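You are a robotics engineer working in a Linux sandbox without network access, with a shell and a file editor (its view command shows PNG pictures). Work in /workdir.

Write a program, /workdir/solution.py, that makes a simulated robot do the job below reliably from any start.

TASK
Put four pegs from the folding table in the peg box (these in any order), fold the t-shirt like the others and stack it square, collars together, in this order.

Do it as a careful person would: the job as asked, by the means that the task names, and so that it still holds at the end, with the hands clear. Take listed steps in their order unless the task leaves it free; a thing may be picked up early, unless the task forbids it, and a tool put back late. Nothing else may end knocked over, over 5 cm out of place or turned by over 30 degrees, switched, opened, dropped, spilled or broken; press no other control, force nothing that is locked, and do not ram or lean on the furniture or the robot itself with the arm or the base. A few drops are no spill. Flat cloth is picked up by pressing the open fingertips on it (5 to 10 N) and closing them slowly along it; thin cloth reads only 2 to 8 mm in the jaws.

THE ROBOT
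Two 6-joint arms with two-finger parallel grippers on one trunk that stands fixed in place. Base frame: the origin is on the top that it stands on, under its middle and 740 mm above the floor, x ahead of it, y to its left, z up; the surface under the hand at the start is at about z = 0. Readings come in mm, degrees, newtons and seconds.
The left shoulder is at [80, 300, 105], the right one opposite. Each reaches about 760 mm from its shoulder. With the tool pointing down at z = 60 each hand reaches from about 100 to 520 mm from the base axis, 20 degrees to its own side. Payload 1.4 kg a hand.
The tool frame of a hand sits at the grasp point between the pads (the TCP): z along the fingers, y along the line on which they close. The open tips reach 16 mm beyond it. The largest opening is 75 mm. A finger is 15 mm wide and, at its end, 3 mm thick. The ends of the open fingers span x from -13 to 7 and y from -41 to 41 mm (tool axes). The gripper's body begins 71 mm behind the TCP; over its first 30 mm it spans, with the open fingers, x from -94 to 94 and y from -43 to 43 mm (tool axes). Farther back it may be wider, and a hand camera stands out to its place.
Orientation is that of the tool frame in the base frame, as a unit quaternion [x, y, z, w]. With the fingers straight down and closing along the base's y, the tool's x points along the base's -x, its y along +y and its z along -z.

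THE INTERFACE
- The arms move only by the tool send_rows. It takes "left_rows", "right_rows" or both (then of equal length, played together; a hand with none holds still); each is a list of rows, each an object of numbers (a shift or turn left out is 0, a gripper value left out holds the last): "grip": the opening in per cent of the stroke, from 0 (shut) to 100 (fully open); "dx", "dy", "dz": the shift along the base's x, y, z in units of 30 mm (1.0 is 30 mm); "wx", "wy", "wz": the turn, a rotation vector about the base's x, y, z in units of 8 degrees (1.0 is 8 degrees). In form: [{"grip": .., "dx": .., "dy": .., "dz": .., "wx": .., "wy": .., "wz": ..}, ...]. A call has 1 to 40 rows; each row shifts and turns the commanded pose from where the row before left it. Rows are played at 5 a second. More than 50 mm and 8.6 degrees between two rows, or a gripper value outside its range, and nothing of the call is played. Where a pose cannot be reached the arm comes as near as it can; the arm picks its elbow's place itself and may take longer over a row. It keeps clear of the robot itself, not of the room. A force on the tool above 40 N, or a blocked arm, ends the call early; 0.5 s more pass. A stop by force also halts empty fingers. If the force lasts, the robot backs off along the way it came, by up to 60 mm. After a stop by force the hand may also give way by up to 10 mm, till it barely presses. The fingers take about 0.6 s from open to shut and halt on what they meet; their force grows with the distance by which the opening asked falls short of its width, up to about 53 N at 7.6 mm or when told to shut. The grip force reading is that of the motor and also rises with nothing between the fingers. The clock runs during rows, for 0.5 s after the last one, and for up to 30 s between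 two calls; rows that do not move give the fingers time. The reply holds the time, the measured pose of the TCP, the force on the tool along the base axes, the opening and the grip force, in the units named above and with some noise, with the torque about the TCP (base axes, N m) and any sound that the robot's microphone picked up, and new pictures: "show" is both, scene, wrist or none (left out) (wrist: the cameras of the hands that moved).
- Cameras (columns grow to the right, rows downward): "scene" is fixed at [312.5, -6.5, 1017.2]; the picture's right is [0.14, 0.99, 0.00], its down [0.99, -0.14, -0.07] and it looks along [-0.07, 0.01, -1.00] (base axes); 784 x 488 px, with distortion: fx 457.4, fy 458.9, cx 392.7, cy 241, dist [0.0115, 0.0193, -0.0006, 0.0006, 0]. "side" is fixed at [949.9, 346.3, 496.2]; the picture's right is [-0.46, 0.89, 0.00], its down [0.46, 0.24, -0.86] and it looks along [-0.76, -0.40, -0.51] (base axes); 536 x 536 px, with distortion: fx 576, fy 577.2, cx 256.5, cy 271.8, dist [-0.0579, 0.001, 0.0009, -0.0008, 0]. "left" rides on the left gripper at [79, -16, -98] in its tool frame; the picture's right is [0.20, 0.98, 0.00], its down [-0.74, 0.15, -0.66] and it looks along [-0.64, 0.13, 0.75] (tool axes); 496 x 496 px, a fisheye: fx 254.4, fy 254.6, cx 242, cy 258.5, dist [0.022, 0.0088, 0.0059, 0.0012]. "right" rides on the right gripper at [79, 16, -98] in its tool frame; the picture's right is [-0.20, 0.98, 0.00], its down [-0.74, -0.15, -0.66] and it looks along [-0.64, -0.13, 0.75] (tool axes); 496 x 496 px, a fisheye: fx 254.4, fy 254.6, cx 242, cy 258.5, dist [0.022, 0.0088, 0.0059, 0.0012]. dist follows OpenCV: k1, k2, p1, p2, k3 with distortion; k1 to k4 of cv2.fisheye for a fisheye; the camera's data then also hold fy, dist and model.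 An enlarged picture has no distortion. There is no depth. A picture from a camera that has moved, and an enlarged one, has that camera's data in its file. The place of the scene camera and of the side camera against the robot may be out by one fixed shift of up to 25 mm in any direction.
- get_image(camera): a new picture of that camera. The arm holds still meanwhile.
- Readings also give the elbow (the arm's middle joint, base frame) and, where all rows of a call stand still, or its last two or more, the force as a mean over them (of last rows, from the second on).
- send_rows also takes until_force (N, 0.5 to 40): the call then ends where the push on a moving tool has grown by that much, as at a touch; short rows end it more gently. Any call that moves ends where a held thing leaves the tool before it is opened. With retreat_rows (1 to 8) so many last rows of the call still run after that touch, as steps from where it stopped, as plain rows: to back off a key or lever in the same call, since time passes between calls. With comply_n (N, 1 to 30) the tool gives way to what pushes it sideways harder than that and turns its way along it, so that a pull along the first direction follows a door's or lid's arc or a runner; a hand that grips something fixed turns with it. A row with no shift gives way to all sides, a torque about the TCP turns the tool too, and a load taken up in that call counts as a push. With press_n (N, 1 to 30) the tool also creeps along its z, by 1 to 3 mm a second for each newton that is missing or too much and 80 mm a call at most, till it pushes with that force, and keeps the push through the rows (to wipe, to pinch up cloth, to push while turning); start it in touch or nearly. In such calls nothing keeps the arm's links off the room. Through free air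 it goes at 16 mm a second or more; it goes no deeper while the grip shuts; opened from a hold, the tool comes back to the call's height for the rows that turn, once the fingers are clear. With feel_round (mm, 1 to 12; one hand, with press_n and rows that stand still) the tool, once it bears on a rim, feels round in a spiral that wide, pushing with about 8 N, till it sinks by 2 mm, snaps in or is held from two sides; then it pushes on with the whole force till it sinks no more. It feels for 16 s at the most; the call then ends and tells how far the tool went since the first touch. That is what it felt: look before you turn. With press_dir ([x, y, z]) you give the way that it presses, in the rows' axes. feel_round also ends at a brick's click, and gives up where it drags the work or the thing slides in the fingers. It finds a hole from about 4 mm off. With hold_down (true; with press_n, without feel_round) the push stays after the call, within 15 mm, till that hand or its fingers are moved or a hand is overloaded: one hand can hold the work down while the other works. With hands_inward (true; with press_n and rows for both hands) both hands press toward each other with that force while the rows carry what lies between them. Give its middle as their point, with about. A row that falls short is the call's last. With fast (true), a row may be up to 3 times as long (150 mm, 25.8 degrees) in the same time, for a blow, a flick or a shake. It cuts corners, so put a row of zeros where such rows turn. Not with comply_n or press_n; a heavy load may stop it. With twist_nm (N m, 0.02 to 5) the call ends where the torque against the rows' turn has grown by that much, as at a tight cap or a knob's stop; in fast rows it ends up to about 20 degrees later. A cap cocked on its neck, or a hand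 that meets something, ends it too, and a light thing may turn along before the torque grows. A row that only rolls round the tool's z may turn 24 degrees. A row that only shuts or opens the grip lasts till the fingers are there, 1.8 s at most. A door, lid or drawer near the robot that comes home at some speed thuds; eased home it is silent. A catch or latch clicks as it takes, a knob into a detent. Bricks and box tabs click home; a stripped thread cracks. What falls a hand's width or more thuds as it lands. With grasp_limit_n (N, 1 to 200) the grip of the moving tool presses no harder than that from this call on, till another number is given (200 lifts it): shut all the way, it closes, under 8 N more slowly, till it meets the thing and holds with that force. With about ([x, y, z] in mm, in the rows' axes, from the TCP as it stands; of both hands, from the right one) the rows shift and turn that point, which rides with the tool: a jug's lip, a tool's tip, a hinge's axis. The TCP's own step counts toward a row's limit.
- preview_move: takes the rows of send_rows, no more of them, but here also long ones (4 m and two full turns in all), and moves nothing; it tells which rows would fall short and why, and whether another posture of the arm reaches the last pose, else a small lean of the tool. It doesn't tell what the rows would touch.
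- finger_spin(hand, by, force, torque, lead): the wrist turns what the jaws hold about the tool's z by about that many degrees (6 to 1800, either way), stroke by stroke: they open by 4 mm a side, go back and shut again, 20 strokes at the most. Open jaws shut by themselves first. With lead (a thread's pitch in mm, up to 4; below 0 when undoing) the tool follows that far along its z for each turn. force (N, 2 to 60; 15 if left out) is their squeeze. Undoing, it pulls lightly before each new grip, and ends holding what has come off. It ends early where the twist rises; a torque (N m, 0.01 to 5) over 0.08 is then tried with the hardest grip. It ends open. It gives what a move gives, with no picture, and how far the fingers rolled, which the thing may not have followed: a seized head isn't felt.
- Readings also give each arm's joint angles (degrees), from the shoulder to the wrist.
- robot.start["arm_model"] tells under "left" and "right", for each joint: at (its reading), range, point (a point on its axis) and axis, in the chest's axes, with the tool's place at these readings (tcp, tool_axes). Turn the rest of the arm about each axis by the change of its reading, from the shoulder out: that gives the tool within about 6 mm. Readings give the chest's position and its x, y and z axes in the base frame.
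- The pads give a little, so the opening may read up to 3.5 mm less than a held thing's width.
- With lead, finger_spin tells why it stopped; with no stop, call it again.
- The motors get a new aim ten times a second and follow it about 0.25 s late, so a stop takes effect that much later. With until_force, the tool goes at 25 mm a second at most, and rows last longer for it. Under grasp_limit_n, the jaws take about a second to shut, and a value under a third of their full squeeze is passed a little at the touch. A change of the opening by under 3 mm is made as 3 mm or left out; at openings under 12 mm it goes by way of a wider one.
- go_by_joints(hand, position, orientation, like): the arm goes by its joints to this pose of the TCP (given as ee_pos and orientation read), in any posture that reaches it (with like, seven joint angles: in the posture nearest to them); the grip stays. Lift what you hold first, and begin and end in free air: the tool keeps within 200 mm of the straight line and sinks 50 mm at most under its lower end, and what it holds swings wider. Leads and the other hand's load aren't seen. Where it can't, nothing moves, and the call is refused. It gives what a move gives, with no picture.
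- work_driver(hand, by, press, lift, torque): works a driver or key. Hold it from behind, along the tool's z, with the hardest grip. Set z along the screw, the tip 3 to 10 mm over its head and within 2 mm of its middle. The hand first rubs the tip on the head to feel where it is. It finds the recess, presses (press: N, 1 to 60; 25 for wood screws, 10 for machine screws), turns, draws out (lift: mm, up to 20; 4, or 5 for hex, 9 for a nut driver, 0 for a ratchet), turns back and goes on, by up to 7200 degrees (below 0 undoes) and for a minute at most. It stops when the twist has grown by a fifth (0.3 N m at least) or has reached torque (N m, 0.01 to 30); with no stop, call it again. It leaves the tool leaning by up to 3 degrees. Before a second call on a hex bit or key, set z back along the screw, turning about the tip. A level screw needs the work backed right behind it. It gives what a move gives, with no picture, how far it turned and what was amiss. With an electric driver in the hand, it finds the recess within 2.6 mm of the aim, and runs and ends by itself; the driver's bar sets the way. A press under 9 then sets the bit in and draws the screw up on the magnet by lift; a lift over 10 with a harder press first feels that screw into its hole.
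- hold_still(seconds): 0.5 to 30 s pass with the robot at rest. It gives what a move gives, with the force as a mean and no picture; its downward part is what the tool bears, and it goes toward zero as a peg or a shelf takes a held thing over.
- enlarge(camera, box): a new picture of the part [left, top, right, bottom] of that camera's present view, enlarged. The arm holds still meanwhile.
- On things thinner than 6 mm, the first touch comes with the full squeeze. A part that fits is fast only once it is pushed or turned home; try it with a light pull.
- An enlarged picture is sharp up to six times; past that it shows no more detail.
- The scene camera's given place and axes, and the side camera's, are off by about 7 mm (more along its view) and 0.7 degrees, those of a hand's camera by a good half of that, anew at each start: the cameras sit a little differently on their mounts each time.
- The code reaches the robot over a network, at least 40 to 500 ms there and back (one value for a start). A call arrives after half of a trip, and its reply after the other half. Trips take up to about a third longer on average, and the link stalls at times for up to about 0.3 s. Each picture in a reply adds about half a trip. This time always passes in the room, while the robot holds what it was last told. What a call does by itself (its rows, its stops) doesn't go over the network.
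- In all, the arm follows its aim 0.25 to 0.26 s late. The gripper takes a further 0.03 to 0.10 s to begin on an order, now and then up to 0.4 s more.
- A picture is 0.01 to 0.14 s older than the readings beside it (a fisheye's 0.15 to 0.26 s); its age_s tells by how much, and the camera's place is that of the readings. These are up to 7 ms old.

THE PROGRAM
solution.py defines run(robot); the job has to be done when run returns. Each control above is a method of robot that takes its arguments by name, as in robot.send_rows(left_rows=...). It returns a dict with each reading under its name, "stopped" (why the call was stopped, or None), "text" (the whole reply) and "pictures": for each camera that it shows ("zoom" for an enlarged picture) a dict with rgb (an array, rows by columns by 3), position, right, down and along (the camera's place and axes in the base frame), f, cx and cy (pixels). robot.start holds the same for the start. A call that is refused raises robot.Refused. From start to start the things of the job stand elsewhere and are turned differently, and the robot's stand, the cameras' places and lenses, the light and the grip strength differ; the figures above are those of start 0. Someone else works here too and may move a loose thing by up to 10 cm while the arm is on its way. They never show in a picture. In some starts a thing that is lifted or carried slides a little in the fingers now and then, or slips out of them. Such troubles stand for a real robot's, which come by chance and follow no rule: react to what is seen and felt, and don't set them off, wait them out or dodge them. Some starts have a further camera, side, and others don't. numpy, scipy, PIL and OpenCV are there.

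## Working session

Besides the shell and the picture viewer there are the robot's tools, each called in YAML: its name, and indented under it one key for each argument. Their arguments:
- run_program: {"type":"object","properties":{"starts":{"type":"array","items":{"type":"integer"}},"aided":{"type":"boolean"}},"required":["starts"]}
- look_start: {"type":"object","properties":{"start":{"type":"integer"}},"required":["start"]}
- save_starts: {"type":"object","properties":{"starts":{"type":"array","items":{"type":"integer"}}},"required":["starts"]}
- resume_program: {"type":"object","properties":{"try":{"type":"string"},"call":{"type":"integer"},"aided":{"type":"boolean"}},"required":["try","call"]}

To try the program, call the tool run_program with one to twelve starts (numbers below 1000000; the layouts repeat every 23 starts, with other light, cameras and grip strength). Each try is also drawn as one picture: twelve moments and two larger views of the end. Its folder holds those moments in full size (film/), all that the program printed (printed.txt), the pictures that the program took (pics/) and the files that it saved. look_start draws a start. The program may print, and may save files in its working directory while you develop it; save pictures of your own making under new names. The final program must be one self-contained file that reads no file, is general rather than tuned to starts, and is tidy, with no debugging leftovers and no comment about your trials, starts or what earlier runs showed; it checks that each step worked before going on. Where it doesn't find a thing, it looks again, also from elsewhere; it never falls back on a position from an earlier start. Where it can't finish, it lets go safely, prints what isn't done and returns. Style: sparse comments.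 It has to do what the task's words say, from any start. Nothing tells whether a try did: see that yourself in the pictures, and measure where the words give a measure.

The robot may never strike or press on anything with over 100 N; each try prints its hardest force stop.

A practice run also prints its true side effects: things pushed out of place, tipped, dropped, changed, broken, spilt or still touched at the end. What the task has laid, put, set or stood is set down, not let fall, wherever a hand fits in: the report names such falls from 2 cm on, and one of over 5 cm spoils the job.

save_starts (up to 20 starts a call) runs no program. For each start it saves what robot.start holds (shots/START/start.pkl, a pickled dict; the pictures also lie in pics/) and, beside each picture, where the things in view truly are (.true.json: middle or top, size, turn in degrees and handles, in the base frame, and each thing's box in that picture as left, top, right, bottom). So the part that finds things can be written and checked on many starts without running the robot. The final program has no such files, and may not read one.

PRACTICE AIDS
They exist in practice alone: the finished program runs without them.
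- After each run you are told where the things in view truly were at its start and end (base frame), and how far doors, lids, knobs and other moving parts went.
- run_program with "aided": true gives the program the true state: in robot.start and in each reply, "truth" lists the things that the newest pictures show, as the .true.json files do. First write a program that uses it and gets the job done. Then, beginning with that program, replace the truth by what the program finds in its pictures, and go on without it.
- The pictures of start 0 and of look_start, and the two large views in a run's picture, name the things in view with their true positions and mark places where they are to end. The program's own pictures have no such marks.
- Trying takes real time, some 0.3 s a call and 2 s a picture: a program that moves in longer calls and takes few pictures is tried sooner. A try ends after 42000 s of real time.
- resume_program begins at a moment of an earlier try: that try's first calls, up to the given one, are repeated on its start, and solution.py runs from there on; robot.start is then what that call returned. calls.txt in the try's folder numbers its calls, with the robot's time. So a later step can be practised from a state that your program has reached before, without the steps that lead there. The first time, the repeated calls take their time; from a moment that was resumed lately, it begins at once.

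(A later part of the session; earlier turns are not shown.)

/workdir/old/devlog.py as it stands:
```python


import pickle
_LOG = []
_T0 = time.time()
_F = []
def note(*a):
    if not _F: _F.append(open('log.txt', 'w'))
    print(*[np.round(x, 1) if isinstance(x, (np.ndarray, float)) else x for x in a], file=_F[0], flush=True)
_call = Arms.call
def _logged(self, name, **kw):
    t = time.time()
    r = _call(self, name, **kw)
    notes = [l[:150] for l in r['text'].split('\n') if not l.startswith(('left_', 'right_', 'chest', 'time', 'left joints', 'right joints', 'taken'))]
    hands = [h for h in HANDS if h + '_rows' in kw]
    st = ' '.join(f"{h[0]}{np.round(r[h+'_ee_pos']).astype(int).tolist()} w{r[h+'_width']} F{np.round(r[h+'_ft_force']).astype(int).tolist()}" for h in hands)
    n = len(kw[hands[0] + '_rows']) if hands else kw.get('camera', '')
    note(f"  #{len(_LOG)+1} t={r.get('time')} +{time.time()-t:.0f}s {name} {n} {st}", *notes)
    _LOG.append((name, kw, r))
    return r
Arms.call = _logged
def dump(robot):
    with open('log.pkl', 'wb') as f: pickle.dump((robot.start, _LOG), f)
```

```bash
cd /workdir && ls && ls src sim tmp && wc -l src/*.py sim/*.py && cat build.sh && cat src/a_kin.py
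```

```text
__pycache__
build.sh
old
pics
runs
shots
sim
solution.py
src
start0
tmp
sim:
cloth.py
fake.py
jit.py
t0.py

src:
a_kin.py
b_rig.py
c_view.py
d_things.py
devlog.py
e_pegs.py
exp5.py
f_shirt.py

tmp:
a.png
b.png
cal1.pkl
cal1.py
cal2.pkl
cal2.py
cal3.py
cal4.py
cal5.py
cal_0.pkl
cal_1.pkl
cal_10.pkl
cal_13.pkl
cal_16.pkl
cal_19.pkl
cal_21.pkl
cal_22.pkl
cal_3.pkl
cal_4.pkl
cal_5.pkl
cal_8.pkl
common.py
dry
dry.py
dry2.py
edit.py
kin.py
lib.py
log.pkl
log.txt
m0.png
m12.png
m18.png
m6.png
mont.py
mont2.py
prev.py
t0.png
t1.py
t12.png
v1.py
v2.py
v3.py
v4.py
v5.py
v6.py
v7.py
  198 src/a_kin.py
  168 src/b_rig.py
  208 src/c_view.py
  132 src/d_things.py
   34 src/devlog.py
  287 src/e_pegs.py
   14 src/exp5.py
    7 src/f_shirt.py
  124 sim/cloth.py
  144 sim/fake.py
  121 sim/jit.py
   12 sim/t0.py
 1449 total
#!/bin/bash
# usage: build.sh expN  |  build.sh final
cd /workdir
if [ "$1" = final ]; then cat src/[a-h]_*.py src/z_run.py | grep -v '# dev$' > solution.py
else cat src/[a-h]_*.py src/devlog.py src/$1.py > solution.py; fi
python3 -m py_compile solution.py && wc -l solution.py
"""Puts the pegs in their box, then spreads, folds and stacks the t-shirt."""
import itertools
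import math

import cv2
import numpy as np
from scipy import ndimage, optimize
from scipy.spatial.transform import Rotation as Rot

HANDS = ('left', 'right')
SIDE = {'left': 1.0, 'right': -1.0}
OTHER = {'left': 'right', 'right': 'left'}
UP = np.array([0.0, 0.0, 1.0])


class Failed(Exception):
    """A step that could not be completed."""


def unit(v):
    v = np.asarray(v, float)
    return v / max(np.linalg.norm(v), 1e-9)


def dist(a, b):
    return float(np.linalg.norm(np.asarray(a, float) - np.asarray(b, float)))


def at(p, z):
    return np.array([p[0], p[1], z], float)


def heading(v):
    return math.degrees(math.atan2(v[1], v[0]))


def way(deg):
    return np.array([math.cos(math.radians(deg)), math.sin(math.radians(deg))])


def wrap(deg, period=360.0):
    return (deg + period / 2) % period - period / 2


def rot_z(deg):
    c, s = way(deg)
    return np.array([[c, -s, 0], [s, c, 0], [0, 0, 1]])


def rot_y(deg):
    c, s = way(deg)
    return np.array([[c, 0, s], [0, 1, 0], [-s, 0, c]])


def rot_x(deg):
    c, s = way(deg)
    return np.array([[1, 0, 0], [0, c, -s], [0, s, c]])


def rotation(vector):
    return cv2.Rodrigues(np.radians(np.asarray(vector, float)))[0]


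def turn_between(A, B):
    return Rot.from_matrix(B @ A.T).as_rotvec(degrees=True)


def waypoint(p, z, yaw=0.0, lean=(0.0, 0.0)):
    """[x, y, z, yaw, lean x, lean y]: the jaws close across the yaw, the fingers point along the lean."""
    return np.array([p[0], p[1], z, yaw, lean[0], lean[1]], float)


def raised(w, z):
    return waypoint(w, z, w[3], w[4:])


def attitude(w):
    toward = heading(w[4:])
    return rot_z(toward) @ rot_y(180 - math.hypot(w[4], w[5])) @ rot_z(toward - w[3])


def tip_drop(w, opening):
    """How far the lowest point of the fingertips lies under the TCP."""
    down = -attitude(w)[2]
    return 16 * down[2] + 6 * abs(down[0]) + (opening / 2 + 2) * abs(down[1])


class Arm:
    """Kinematics of one arm, with the measured errors of its joints, its camera mount and its place."""
    UPPER, FORE, WRIST, BEND = 264.1, 252.2, 74.1, 13.76
    TOOL = np.array([44.0, 0.0, 166.2])
    LOW = np.array([-148.0, -88, 30, -88, 2, -118])
    HIGH = np.array([173.0, 118, 175, 88, 178, 118])

    def __init__(self, hand):
        self.side = SIDE[hand]
        self.base = np.array([60.0, 300.0 * self.side])
        self.errors = np.zeros(18)

    def joints(self, p, R):
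        w = p - R @ self.TOOL - at(self.base, 105.0)
        az = math.atan2(w[1], w[0])
        out = np.array([math.cos(az), math.sin(az), 0.0])
        z = R[:, 2]
        pitch = (math.atan2(z @ out, z[2]) + 1) % (2 * math.pi) - 1
        swing = math.asin(max(-1.0, min(1.0, z[1] * out[0] - z[0] * out[1])))
        r = math.hypot(w[0], w[1]) - 20 - self.WRIST * math.sin(pitch)
        h = w[2] - self.WRIST * math.cos(pitch)
        c = max(-1.0, min(1.0, (r * r + h * h - self.UPPER ** 2 - self.FORE ** 2) / (2 * self.UPPER * self.FORE)))
        elbow = math.acos(c)
        q2 = math.degrees(math.atan2(r, h) - math.atan2(self.FORE * math.sin(elbow), self.UPPER + self.FORE * c))
        q3 = math.degrees(elbow) + self.BEND
        x0 = out * math.cos(pitch) - UP * math.sin(pitch)
        roll = math.atan2(-R[:, 1] @ x0, R[:, 0] @ x0)
        return np.array([-self.side * math.degrees(az), q2, q3, math.degrees(pitch) - q2 - q3,
                         90 + self.side * math.degrees(swing), -self.side * math.degrees(roll)])

    def links(self, q):
        """Upper arm, forearm and wrist link as (up, out) vectors."""
        return np.array([self.UPPER * way(q[1]), self.FORE * way(q[1] + q[2] - self.BEND), self.WRIST * way(sum(q[1:4]))])

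    def pose(self, q):
        up, out = self.links(q).sum(0)
        az = -self.side * q[0]
        R = rot_z(az) @ rot_y(sum(q[1:4])) @ rot_x(self.side * (90 - q[4])) @ rot_z(-self.side * q[5])
        return at(self.base + (20 + out) * way(az), 105 + up) + R @ self.TOOL, R

    def slack(self, q):
        """True less read joint angles: fixed offsets, and sag that grows with the lever."""
        levers = np.cumsum((self.links(q)[:, 1] * (1, 1, 1.8))[::-1])[::-1]
        slack = self.errors[:6].copy()
        slack[1:4] += self.errors[6:9] * (levers - (300, 150, 60)) / 300
        return slack

    def true_pose(self, p, R):
        q = self.joints(p, R)
        nominal, true = self.pose(q), self.pose(q + self.slack(q))
        return p + true[0] - nominal[0] + self.errors[15:], true[1] @ nominal[1].T @ R

    def order(self, w):
        """The pose to command so that the tool truly comes to a waypoint."""
        q = self.joints(w[:3] - self.errors[15:], attitude(w))
        return self.pose(q - self.slack(q - self.slack(q)))

    def margin(self, w):
        q = self.joints(w[:3] - self.errors[15:], attitude(w))
        if q[2] < self.BEND + 1:
            return -99.0
        q = q - self.slack(q)
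        return min((q - self.LOW).min(), (self.HIGH - q).min())

    def radial(self, p):
        return heading(p[:2] - self.base)

    def span(self, p):
        return dist(p[:2], self.base)

    def fitted(self, w, room=3.0):
        """The waypoint, leaned outward as far as the arm needs; None if out of reach."""
        out = np.r_[0, 0, 0, 0, unit(w[:2] - self.base)]
        for extra in range(0, 130, 3):
            if self.margin(w + extra * out) > room:
                return w + extra * out
        return None

    def within(self, w, room=3.0):
        """The nearest waypoint that the arm can take."""
        w = np.array(w, float)
        for _ in range(25):
            fit = self.fitted(w, room)
            if fit is not None:
                return fit
            w[:3] += 15 * unit(at(self.base + 380 * unit(w[:2] - self.base), 200) - w[:3])
            w[3] += np.clip(self.radial(w) - w[3], -4, 4)
        return w

    def yaws(self, p, closing):
        """The yaws within the wrist's range with which the jaws close along a heading."""
        az = self.radial(p)
        roll = wrap(closing + 90 - az, 180)
        return [az + r for r in (roll, roll - math.copysign(180, roll)) if abs(r) < 112]

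    def describe(self, p, R):
        lean = math.degrees(math.acos(max(-1.0, min(1.0, -R[2, 2])))) * unit(R[:2, 2])
        flat = attitude(waypoint(p, 0, 0, lean)).T @ R
        az = self.radial(p)
        return waypoint(p, p[2], az + wrap(-heading(flat[:, 0]) - az), lean)

    def route(self, start, end, height):
        """Up, round the arm's own base and over to above the end."""
        start, end = raised(start, max(start[2], height)), raised(end, max(end[2], height))
        path = []
        for t in np.linspace(0, 1, 5):
            w = start + t * (end - start)
            az = self.radial(start) + t * (self.radial(end) - self.radial(start))
            w[:2] = self.base + (self.span(start) + t * (self.span(end) - self.span(start))) * way(az)
            path.append(w)
        return path
```

```bash
cd /workdir && cat src/b_rig.py src/c_view.py
```

```text
class Rig:
    """Plays paths of true waypoints as rows and keeps track of the commanded poses."""

    def __init__(self, robot):
        self.robot = robot
        self.last = robot.start
        self.arms = {hand: Arm(hand) for hand in HANDS}
        self.aim, self.sent = {}, {}
        self.scene_error = np.zeros(6)
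        self.homes = {hand: self.reading(hand) for hand in HANDS}
        for hand in HANDS:
            self.sync(hand)

    def call(self, name, **args):
        reply = getattr(self.robot, name)(**args)
        if 'left_ee_pos' in reply:
            self.last = reply
        return reply

    def reading(self, hand):
        return np.array(self.last[hand + '_ee_pos'], float), Rot.from_quat(self.last[hand + '_orientation']).as_matrix()

    def pos(self, hand):
        return self.arms[hand].true_pose(*self.reading(hand))[0]

    def width(self, hand):
        return float(self.last[hand + '_width'])

    def sync(self, hand, pose=None):
        self.sent[hand] = pose or self.reading(hand)
        self.aim[hand] = self.arms[hand].describe(*self.arms[hand].true_pose(*self.sent[hand]))

    def here(self, hand, z=None, shift=(0.0, 0.0)):
        w = self.aim[hand]
        return waypoint(w[:2] + shift, w[2] if z is None else z, w[3], w[4:])

    def track(self, paths, speeds):
        """Cuts paths with equally many waypoints into rows; also tells the row at which each leg begins."""
        knots = {h: [self.aim[h]] + [self.arms[h].within(w) for w in np.atleast_2d(p)] for h, p in paths.items()}
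        track = {h: [k[0]] for h, k in knots.items()}
        lead, begins = next(iter(paths)), []
        for i, speed in enumerate(np.broadcast_to(speeds, len(knots[lead]) - 1)):
            begins.append(len(track[lead]) - 1)
            limit = (135.0, 23.0) if speed > 230 else (47.0, 8.0)
            count = max(self.steps(k[i], k[i + 1], speed / 5, min(limit[1], max(8.0, speed / 22))) for k in knots.values())
            for j in range(1, count + 1):
                goal = {h: self.arms[h].within(k[i] + (k[i + 1] - k[i]) * j / count, 1.5) for h, k in knots.items()}
                parts = max(self.steps(track[h][-1], goal[h], *limit) for h in knots)
                for h in knots:
                    track[h] += list(np.linspace(track[h][-1], goal[h], parts + 1)[1:])
        return {h: t[1:] for h, t in track.items()}, begins

    @staticmethod
    def steps(a, b, length, angle):
        turn = max(np.linalg.norm(turn_between(attitude(a), attitude(b))), abs(b[3] - a[3]))
        return max(1, math.ceil(max(dist(a[:3], b[:3]) / length, turn / angle)))

    def rows(self, hand, poses):
        rows = []
        for (p, R), (q, S) in zip([self.sent[hand]] + poses, poses):
            values = np.r_[(q - p) / 30, turn_between(R, S) / 8]
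            rows.append(dict(zip(('dx', 'dy', 'dz', 'wx', 'wy', 'wz'), map(float, values))))
        return rows

    def move(self, paths, speed=230.0, opening=None, rest=0, **options):
        """Follows the paths; speed and opening (mm) may be given per leg. Returns whether all rows ran."""
        track, begins = self.track(paths, speed)
        orders = {row: w for row, w in zip(begins, opening if isinstance(opening, list) else [opening]) if w is not None}
        return self.play({h: t + t[-1:] * rest for h, t in track.items()}, orders, **options)

    def play(self, track, orders, **options):
        poses = {h: [self.arms[h].order(w) for w in t] for h, t in track.items()}
        rows = {h: self.rows(h, p) for h, p in poses.items()}
        for hand, (i, opening) in itertools.product(rows, orders.items()):
            rows[hand][i]['grip'] = float(np.clip(opening / 0.75, 0, 100))
        sizes = np.array([[math.hypot(r['dx'], r['dy'], r['dz']) * 30 / 49.8, math.hypot(r['wx'], r['wy'], r['wz']) * 8 / 8.55]
                          for hand_rows in rows.values() for r in hand_rows])
        if sizes.max() > 1:
            options['fast'] = True
        for first in range(0, len(sizes) // len(rows), 40):
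            reply = self.call('send_rows', **{h + '_rows': r[first:first + 40] for h, r in rows.items()}, **options)
            cut_short = bool(reply.get('stopped')) or 'approached as far' in reply.get('text', '')
            for hand in rows:
                last = min(first + 40, len(rows[hand])) - 1
                self.aim[hand], self.sent[hand] = track[hand][last], poses[hand][last]
                if cut_short:
                    self.sync(hand)
            if cut_short:
                return False
        return True

    def jaws(self, hand, opening, **options):
        return self.move({hand: self.here(hand)}, opening=opening, **options)

    def travel(self, goals, height=150.0, **options):
        """Goes over everything on the table to the goals."""
        for _ in range(3):
            paths = {h: self.arms[h].route(self.aim[h], w, height) + [w] for h, w in goals.items()}
            if self.move(paths, speed=430, **options):
                return True
        return False

    def park(self, hands=HANDS):
        goals = {h: waypoint((115, 600 * SIDE[h]), 200, 80 * SIDE[h]) for h in hands}
        goals = {h: w for h, w in goals.items() if dist(self.aim[h][:3], w[:3]) > 25}
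        if goals:
            self.travel(goals, rest=1)
        for hand in goals:
            if dist(self.reading(hand)[0], self.sent[hand][0]) > 5:
                self.sync(hand)

    def can_follow(self, paths):
        """Whether the arms, coming from where they are, take these waypoints without meeting the robot."""
        rows = {}
        for hand, path in paths.items():
            arm = self.arms[hand]
            path = arm.route(self.aim[hand], path[0], 150.0)[1:] + list(path)
            rows[hand + '_rows'] = self.rows(hand, [arm.order(arm.within(w)) for w in path])
        try:
            return 'fall short' not in self.call('preview_move', **rows)['text']
        except self.robot.Refused:
            return False

    def scene_view(self, region=None):
        """A picture of the scene camera, enlarged to a region's corners where those are given."""
        picture = self.robot.start['pictures']['scene']
        if region is not None:
            pixels = View(picture).moved(self.scene_error).pixels(np.c_[region, np.zeros(len(region))])
            size = np.array(picture['rgb'].shape[1::-1]) - 1
            box = np.r_[np.clip(pixels.min(0), 0, size - 80), np.clip(pixels.max(0), 80, size)]
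            picture = self.call('enlarge', camera='scene', box=[int(v) for v in box])['pictures']['zoom']
        else:
            picture = self.call('get_image', camera='scene')['pictures']['scene']
        return View(picture).moved(self.scene_error)

    def wrist_view(self, hand):
        picture = self.call('get_image', camera=hand)['pictures'][hand]
        view = View(picture)
        view.hide_gripper(*self.reading(hand), self.width(hand))
        return view.on_arm(self.arms[hand], *self.reading(hand))

    def peek(self, point, radius, hands=HANDS):
        """A wrist picture of a round patch of the table, from as straight above as an arm can manage."""
        ring = np.array([at(point + radius * way(a), 20) for a in range(0, 360, 30)])
        options = []
        for hand in hands:
            arm, picture = self.arms[hand], self.robot.start['pictures'][hand]
            p, R = self.homes[hand]
            lens = View(picture)
            lens.hide_gripper(p, R, 0)
            az = arm.radial(point)
            for back, z, roll in itertools.product(range(-120, 281, 50), (160, 230, 300), (0, 45, -45, 90, -90)):
                w = arm.fitted(waypoint(point - back * way(az), z, az + roll))
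                if w is None or arm.span(point) - back < 210 or dist(w[:2], (0, 0)) < 200:
                    continue
                turn = attitude(w) @ R.T
                view = View(picture, w[:3] + turn @ (lens.place - p), turn @ lens.axes)
                u, v = np.clip(view.pixels(ring), 0, len(lens.clear) - 1).astype(int).T
                missed = np.mean((lens.clear[v, u] == 0) | (np.minimum(u, v) < 8) | (np.maximum(u, v) > len(lens.clear) - 9))
                options.append((np.sum((ring - view.place) ** 2, 1).max() / view.place[2] ** 1.5 * (1 + 12 * missed), hand, w))
        if not options:
            return None
        _, hand, w = min(options, key=lambda option: option[0])
        self.park([OTHER[hand]])
        self.travel({hand: w}, opening=0, rest=1)
        return self.wrist_view(hand)


CELL = 2.0
ORIGIN = np.array([-80.0, -660.0])
GRID = np.stack(np.meshgrid(np.arange(ORIGIN[0], 900, CELL), np.arange(ORIGIN[1], 660, CELL), indexing='ij'), -1)


def place_of(cells):
    return ORIGIN + CELL * np.asarray(cells, float)


def cell_of(points):
    return (np.asarray(points, float)[..., :2] - ORIGIN) / CELL


def disc(radius):
    return cv2.getStructuringElement(cv2.MORPH_ELLIPSE, (2 * int(round(radius / CELL)) + 1,) * 2)


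def grown(mask, radius):
    change = cv2.dilate if radius > 0 else cv2.erode
    return change(mask.astype(np.uint8), disc(abs(radius))) > 0


def filled(polygon):
    mask = np.zeros(GRID.shape[:2], np.uint8)
    return cv2.fillPoly(mask, [np.round(cell_of(polygon)[:, ::-1] * 16).astype(np.int32)], 1, shift=4) > 0


def rectangle(centre, yaw, length, width):
    return centre + np.array([[1, 1], [-1, 1], [-1, -1], [1, -1]]) * (length / 2, width / 2) @ [way(yaw), way(yaw + 90)]


def largest(mask, weight=None):
    labels, count = ndimage.label(mask)
    if count == 0:
        return mask
    return labels == 1 + np.argmax(ndimage.sum(mask if weight is None else weight, labels, range(1, count + 1)))


def sample(image, points):
    return ndimage.map_coordinates(image.astype(np.float32), np.moveaxis(cell_of(points), -1, 0), order=1)


def on_table(place, rays):
    return place[:2] - rays[:, :2] * place[2] / rays[:, 2:]


class View:
    """A picture with its camera's pose."""

    def __init__(self, picture, place=None, axes=None, clear=None):
        self.picture = picture
        self.place = np.array(picture['position'], float) if place is None else place
        self.axes = np.stack([picture['right'], picture['down'], picture['along']], 1) if axes is None else axes
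        self.clear = np.ones(picture['rgb'].shape[:2], np.uint8) if clear is None else clear

    def moved(self, change):
        return View(self.picture, self.place + change[:3], rotation(change[3:]) @ self.axes, self.clear)

    def on_arm(self, arm, p, R):
        """The view as it truly lies when the tool reads as (p, R)."""
        q, S = arm.true_pose(p, R)
        place = q + S @ (R.T @ (self.place - p) + arm.errors[9:12])
        return View(self.picture, place, S @ rotation(arm.errors[12:15]) @ R.T @ self.axes, self.clear)

    def hide_gripper(self, p, R, opening):
        cam = self.picture
        v, u = np.indices(self.clear.shape)
        a, b = (u - cam['cx']) / cam['f'], (v - cam['cy']) / cam['f']
        r = np.hypot(a, b) + 1e-6
        angle = r / (1 + cam.get('dist', [0])[0] * r * r)
        rays = np.stack([a / r * np.sin(angle), b / r * np.sin(angle), np.cos(angle)], -1) @ (R.T @ self.axes).T
        eye = R.T @ (self.place - p)
        hidden = r > 1.1
        for x in (14, -16):
            hit = eye + rays * ((x - eye[0]) / np.minimum(rays[..., :1], -1e-3))
            side, z = np.abs(hit[..., 1]) - opening / 2, hit[..., 2]
            hidden |= (z < 24) & (side > -7) & (side < 16 - 0.45 * z) | (z < -45)
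        self.clear = (~hidden).astype(np.uint8)

    def pixels(self, points):
        cam = self.picture
        x, y, z = np.moveaxis((points - self.place) @ self.axes, -1, 0)
        k = cam.get('dist')
        if cam.get('model') == 'fisheye':
            r = np.hypot(x, y) + 1e-9
            t = np.arctan2(r, z)
            gain = t * np.polyval([*k[::-1], 1], t * t) / r
            a, b = x * gain, y * gain
        else:
            a, b = x / np.maximum(z, 1), y / np.maximum(z, 1)
            if k is not None:
                r2 = np.minimum(a * a + b * b, 2)
                gain = np.polyval([k[4], k[1], k[0], 1], r2)
                a, b = (a * gain + 2 * k[2] * a * b + k[3] * (r2 + 2 * a * a),
                        b * gain + 2 * k[3] * a * b + k[2] * (r2 + 2 * b * b))
        return np.stack([cam['f'] * a + cam['cx'], cam.get('fy', cam['f']) * b + cam['cy']], -1)

    def plan(self, z=0.0):
        """The picture laid onto the level z, and where it shows something."""
        uv = self.pixels(np.dstack([GRID, np.full(GRID.shape[:2], z)])).astype(np.float32)
        rgb = cv2.remap(self.picture['rgb'].astype(np.float32), uv, None, cv2.INTER_LINEAR, borderMode=cv2.BORDER_REPLICATE)
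        seen = cv2.remap(self.clear, uv, None, cv2.INTER_NEAREST) > 0
        return rgb + 4, seen & (self.slant() < 2.6)

    def slant(self):
        return np.hypot(*np.moveaxis(GRID - self.place[:2], -1, 0)) / self.place[2]

    def grain(self, slant=9.0):
        """The fine pattern of the bare table top."""
        rgb, seen = self.plan()
        r, g, b = cv2.split(cv2.GaussianBlur(rgb, (0, 0), 1))
        wood = grown(seen & (r > 1.1 * g) & (r < 2 * g) & (g > 1.03 * b) & (g < 2.6 * b) & (self.slant() < slant), -6)
        level = np.log(rgb.sum(2) + 10)
        fine = cv2.GaussianBlur(level, (0, 0), 0.9) - cv2.GaussianBlur(level, (0, 0), 3)
        scale = 3 * np.median(np.abs(fine[wood])) if wood.any() else 1.0
        return (np.tanh(fine / scale) * wood).astype(np.float32), wood


def slopes(image):
    both = cv2.GaussianBlur(np.dstack([cv2.Sobel(image, -1, 1, 0), cv2.Sobel(image, -1, 0, 1)]), (0, 0), 0.8)
    return (both / (both.std((0, 1)) + 1e-6)).astype(np.float32)


def rough_match(view, reference, known):
    """The shift, rise and turn of a wrist view that best lays its grain on the reference."""
    grain, wood = view.grain(1.0)
    if (wood & known).sum() < 2000:
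        return None
    middle, half, search = np.argwhere(wood & known).mean(0), 75, 36
    target = slopes(cv2.getRectSubPix(reference, (2 * (half + search),) * 2, tuple(middle[::-1])))
    tries = []
    for yaw, scale in itertools.product(np.arange(-7.5, 8, 1.5), np.arange(0.88, 1.13, 0.03)):
        warp = cv2.getRotationMatrix2D(tuple(middle[::-1]), yaw, scale)
        warp[:, 2] += half - 0.5 - middle[::-1]
        score = cv2.matchTemplate(target, slopes(cv2.warpAffine(grain, warp, (2 * half,) * 2)), cv2.TM_CCORR)
        tries.append((score.max(), yaw, scale, *np.unravel_index(score.argmax(), score.shape)))
    _, yaw, scale, i, j = max(tries)
    place = at(place_of(middle + (i - search, j - search)), 0) + scale * rot_z(yaw) @ (view.place - at(place_of(middle), 0))
    return np.r_[place - view.place, 0, 0, yaw]


def patch_matches(view, reference, known, search, slant):
    """Rays of the view, the table points they match, weights across the grain, and the patches tried."""
    grain, wood = view.grain(slant)
    n, edge = 16, 16 + search
    share = cv2.blur((wood & known).astype(np.float32), (2 * n, 2 * n))
    cells = edge + 12 * np.argwhere(share[edge:-edge:12, edge:-edge:12] > 0.7)
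    found = []
    for r, c in cells:
        score = cv2.matchTemplate(reference[r - edge:r + edge, c - edge:c + edge], grain[r - n:r + n, c - n:c + n],
                                  cv2.TM_CCOEFF_NORMED).astype(float)
        i, j = np.unravel_index(score.argmax(), score.shape)
        if score[i, j] < 0.45 or not 0 < min(i, j) <= max(i, j) < 2 * search:
            continue
        s = score[i - 1:i + 2, j - 1:j + 2]
        mixed = (s[0, 2] + s[2, 0] - s[0, 0] - s[2, 2]) / 4
        curve = np.array([[2 * s[1, 1] - s[0, 1] - s[2, 1], mixed], [mixed, 2 * s[1, 1] - s[1, 0] - s[1, 2]]])
        if np.linalg.det(curve) > 1e-6:
            step = np.linalg.solve(curve, [s[2, 1] - s[0, 1], s[1, 2] - s[1, 0]]) / 2
            if np.abs(step).max() < 1.5:
                found.append((at(place_of((r, c)), 0), place_of((r + i - search, c + j - search) + step),
                              np.linalg.cholesky(curve / np.trace(curve)).T))
    if len(found) < 10:
        return None
    points, targets, weights = map(np.array, zip(*found))
    return (points - view.place) @ view.axes, targets, weights, len(cells)


def mismatch(view, rays, targets, weights):
    return np.einsum('nij,nj->ni', weights, on_table(view.place, rays @ view.axes.T) - targets).ravel()


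def match_grain(view, reference, known):
    """Matches between a wrist view and the scene camera's plan of the table, or None where unsure."""
    change = rough_match(view, reference, known)
    if change is None:
        return None
    for search, slant, spread in ((5, 0.8, 2.0), (5, 1.1, 1.5), (4, 1.4, 1.0), (3, 1.6, 0.5)):
        found = patch_matches(view.moved(change), reference, known, search, slant)
        if found is None:
            return None
        change = optimize.least_squares(lambda x: np.r_[mismatch(view.moved(x), *found[:3]), x[:3] / 60, x[3:] / 8],
                                        change, loss='cauchy', f_scale=spread).x
    close = np.abs(mismatch(view.moved(change), *found[:3])).reshape(-1, 2).max(1) < 0.8
    return [part[close] for part in found[:3]] if close.sum() > max(25, 0.55 * found[3]) else None


def adjust(scene, shots, arms, homes):
    """Fits the arms' errors to (hand, reading, view, matches) shots; returns the scene camera's error."""
    spread = np.r_[[15.0] * 3, [0.6] * 3, np.tile([1.5] * 6 + [0.5] * 3 + [2.5] * 3 + [0.3] * 3 + [25] * 3, 2)]
    usual = np.zeros(42)
    usual[[12, 30]] = 0.8

    def residuals(x):
        arms['left'].errors, arms['right'].errors = x[6:24], x[24:]
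        true_scene, parts = scene.moved(x[:6]), [(x - usual) / spread]
        parts += [(arms[hand].true_pose(p, R)[0] - p) / 2 for hand, (p, R) in homes.items()]
        for hand, reading, view, (rays, targets, weights) in shots:
            sights = (np.c_[targets, np.zeros(len(targets))] - scene.place) @ scene.axes @ true_scene.axes.T
            error = mismatch(view.on_arm(arms[hand], *reading), rays, on_table(true_scene.place, sights), weights)
            parts.append(6 * np.arcsinh(error / 2) / math.sqrt(len(error)))
        return np.concatenate(parts)

    best = optimize.least_squares(residuals, usual, x_scale=spread, max_nfev=30).x
    residuals(best)
    return best[:6]
```

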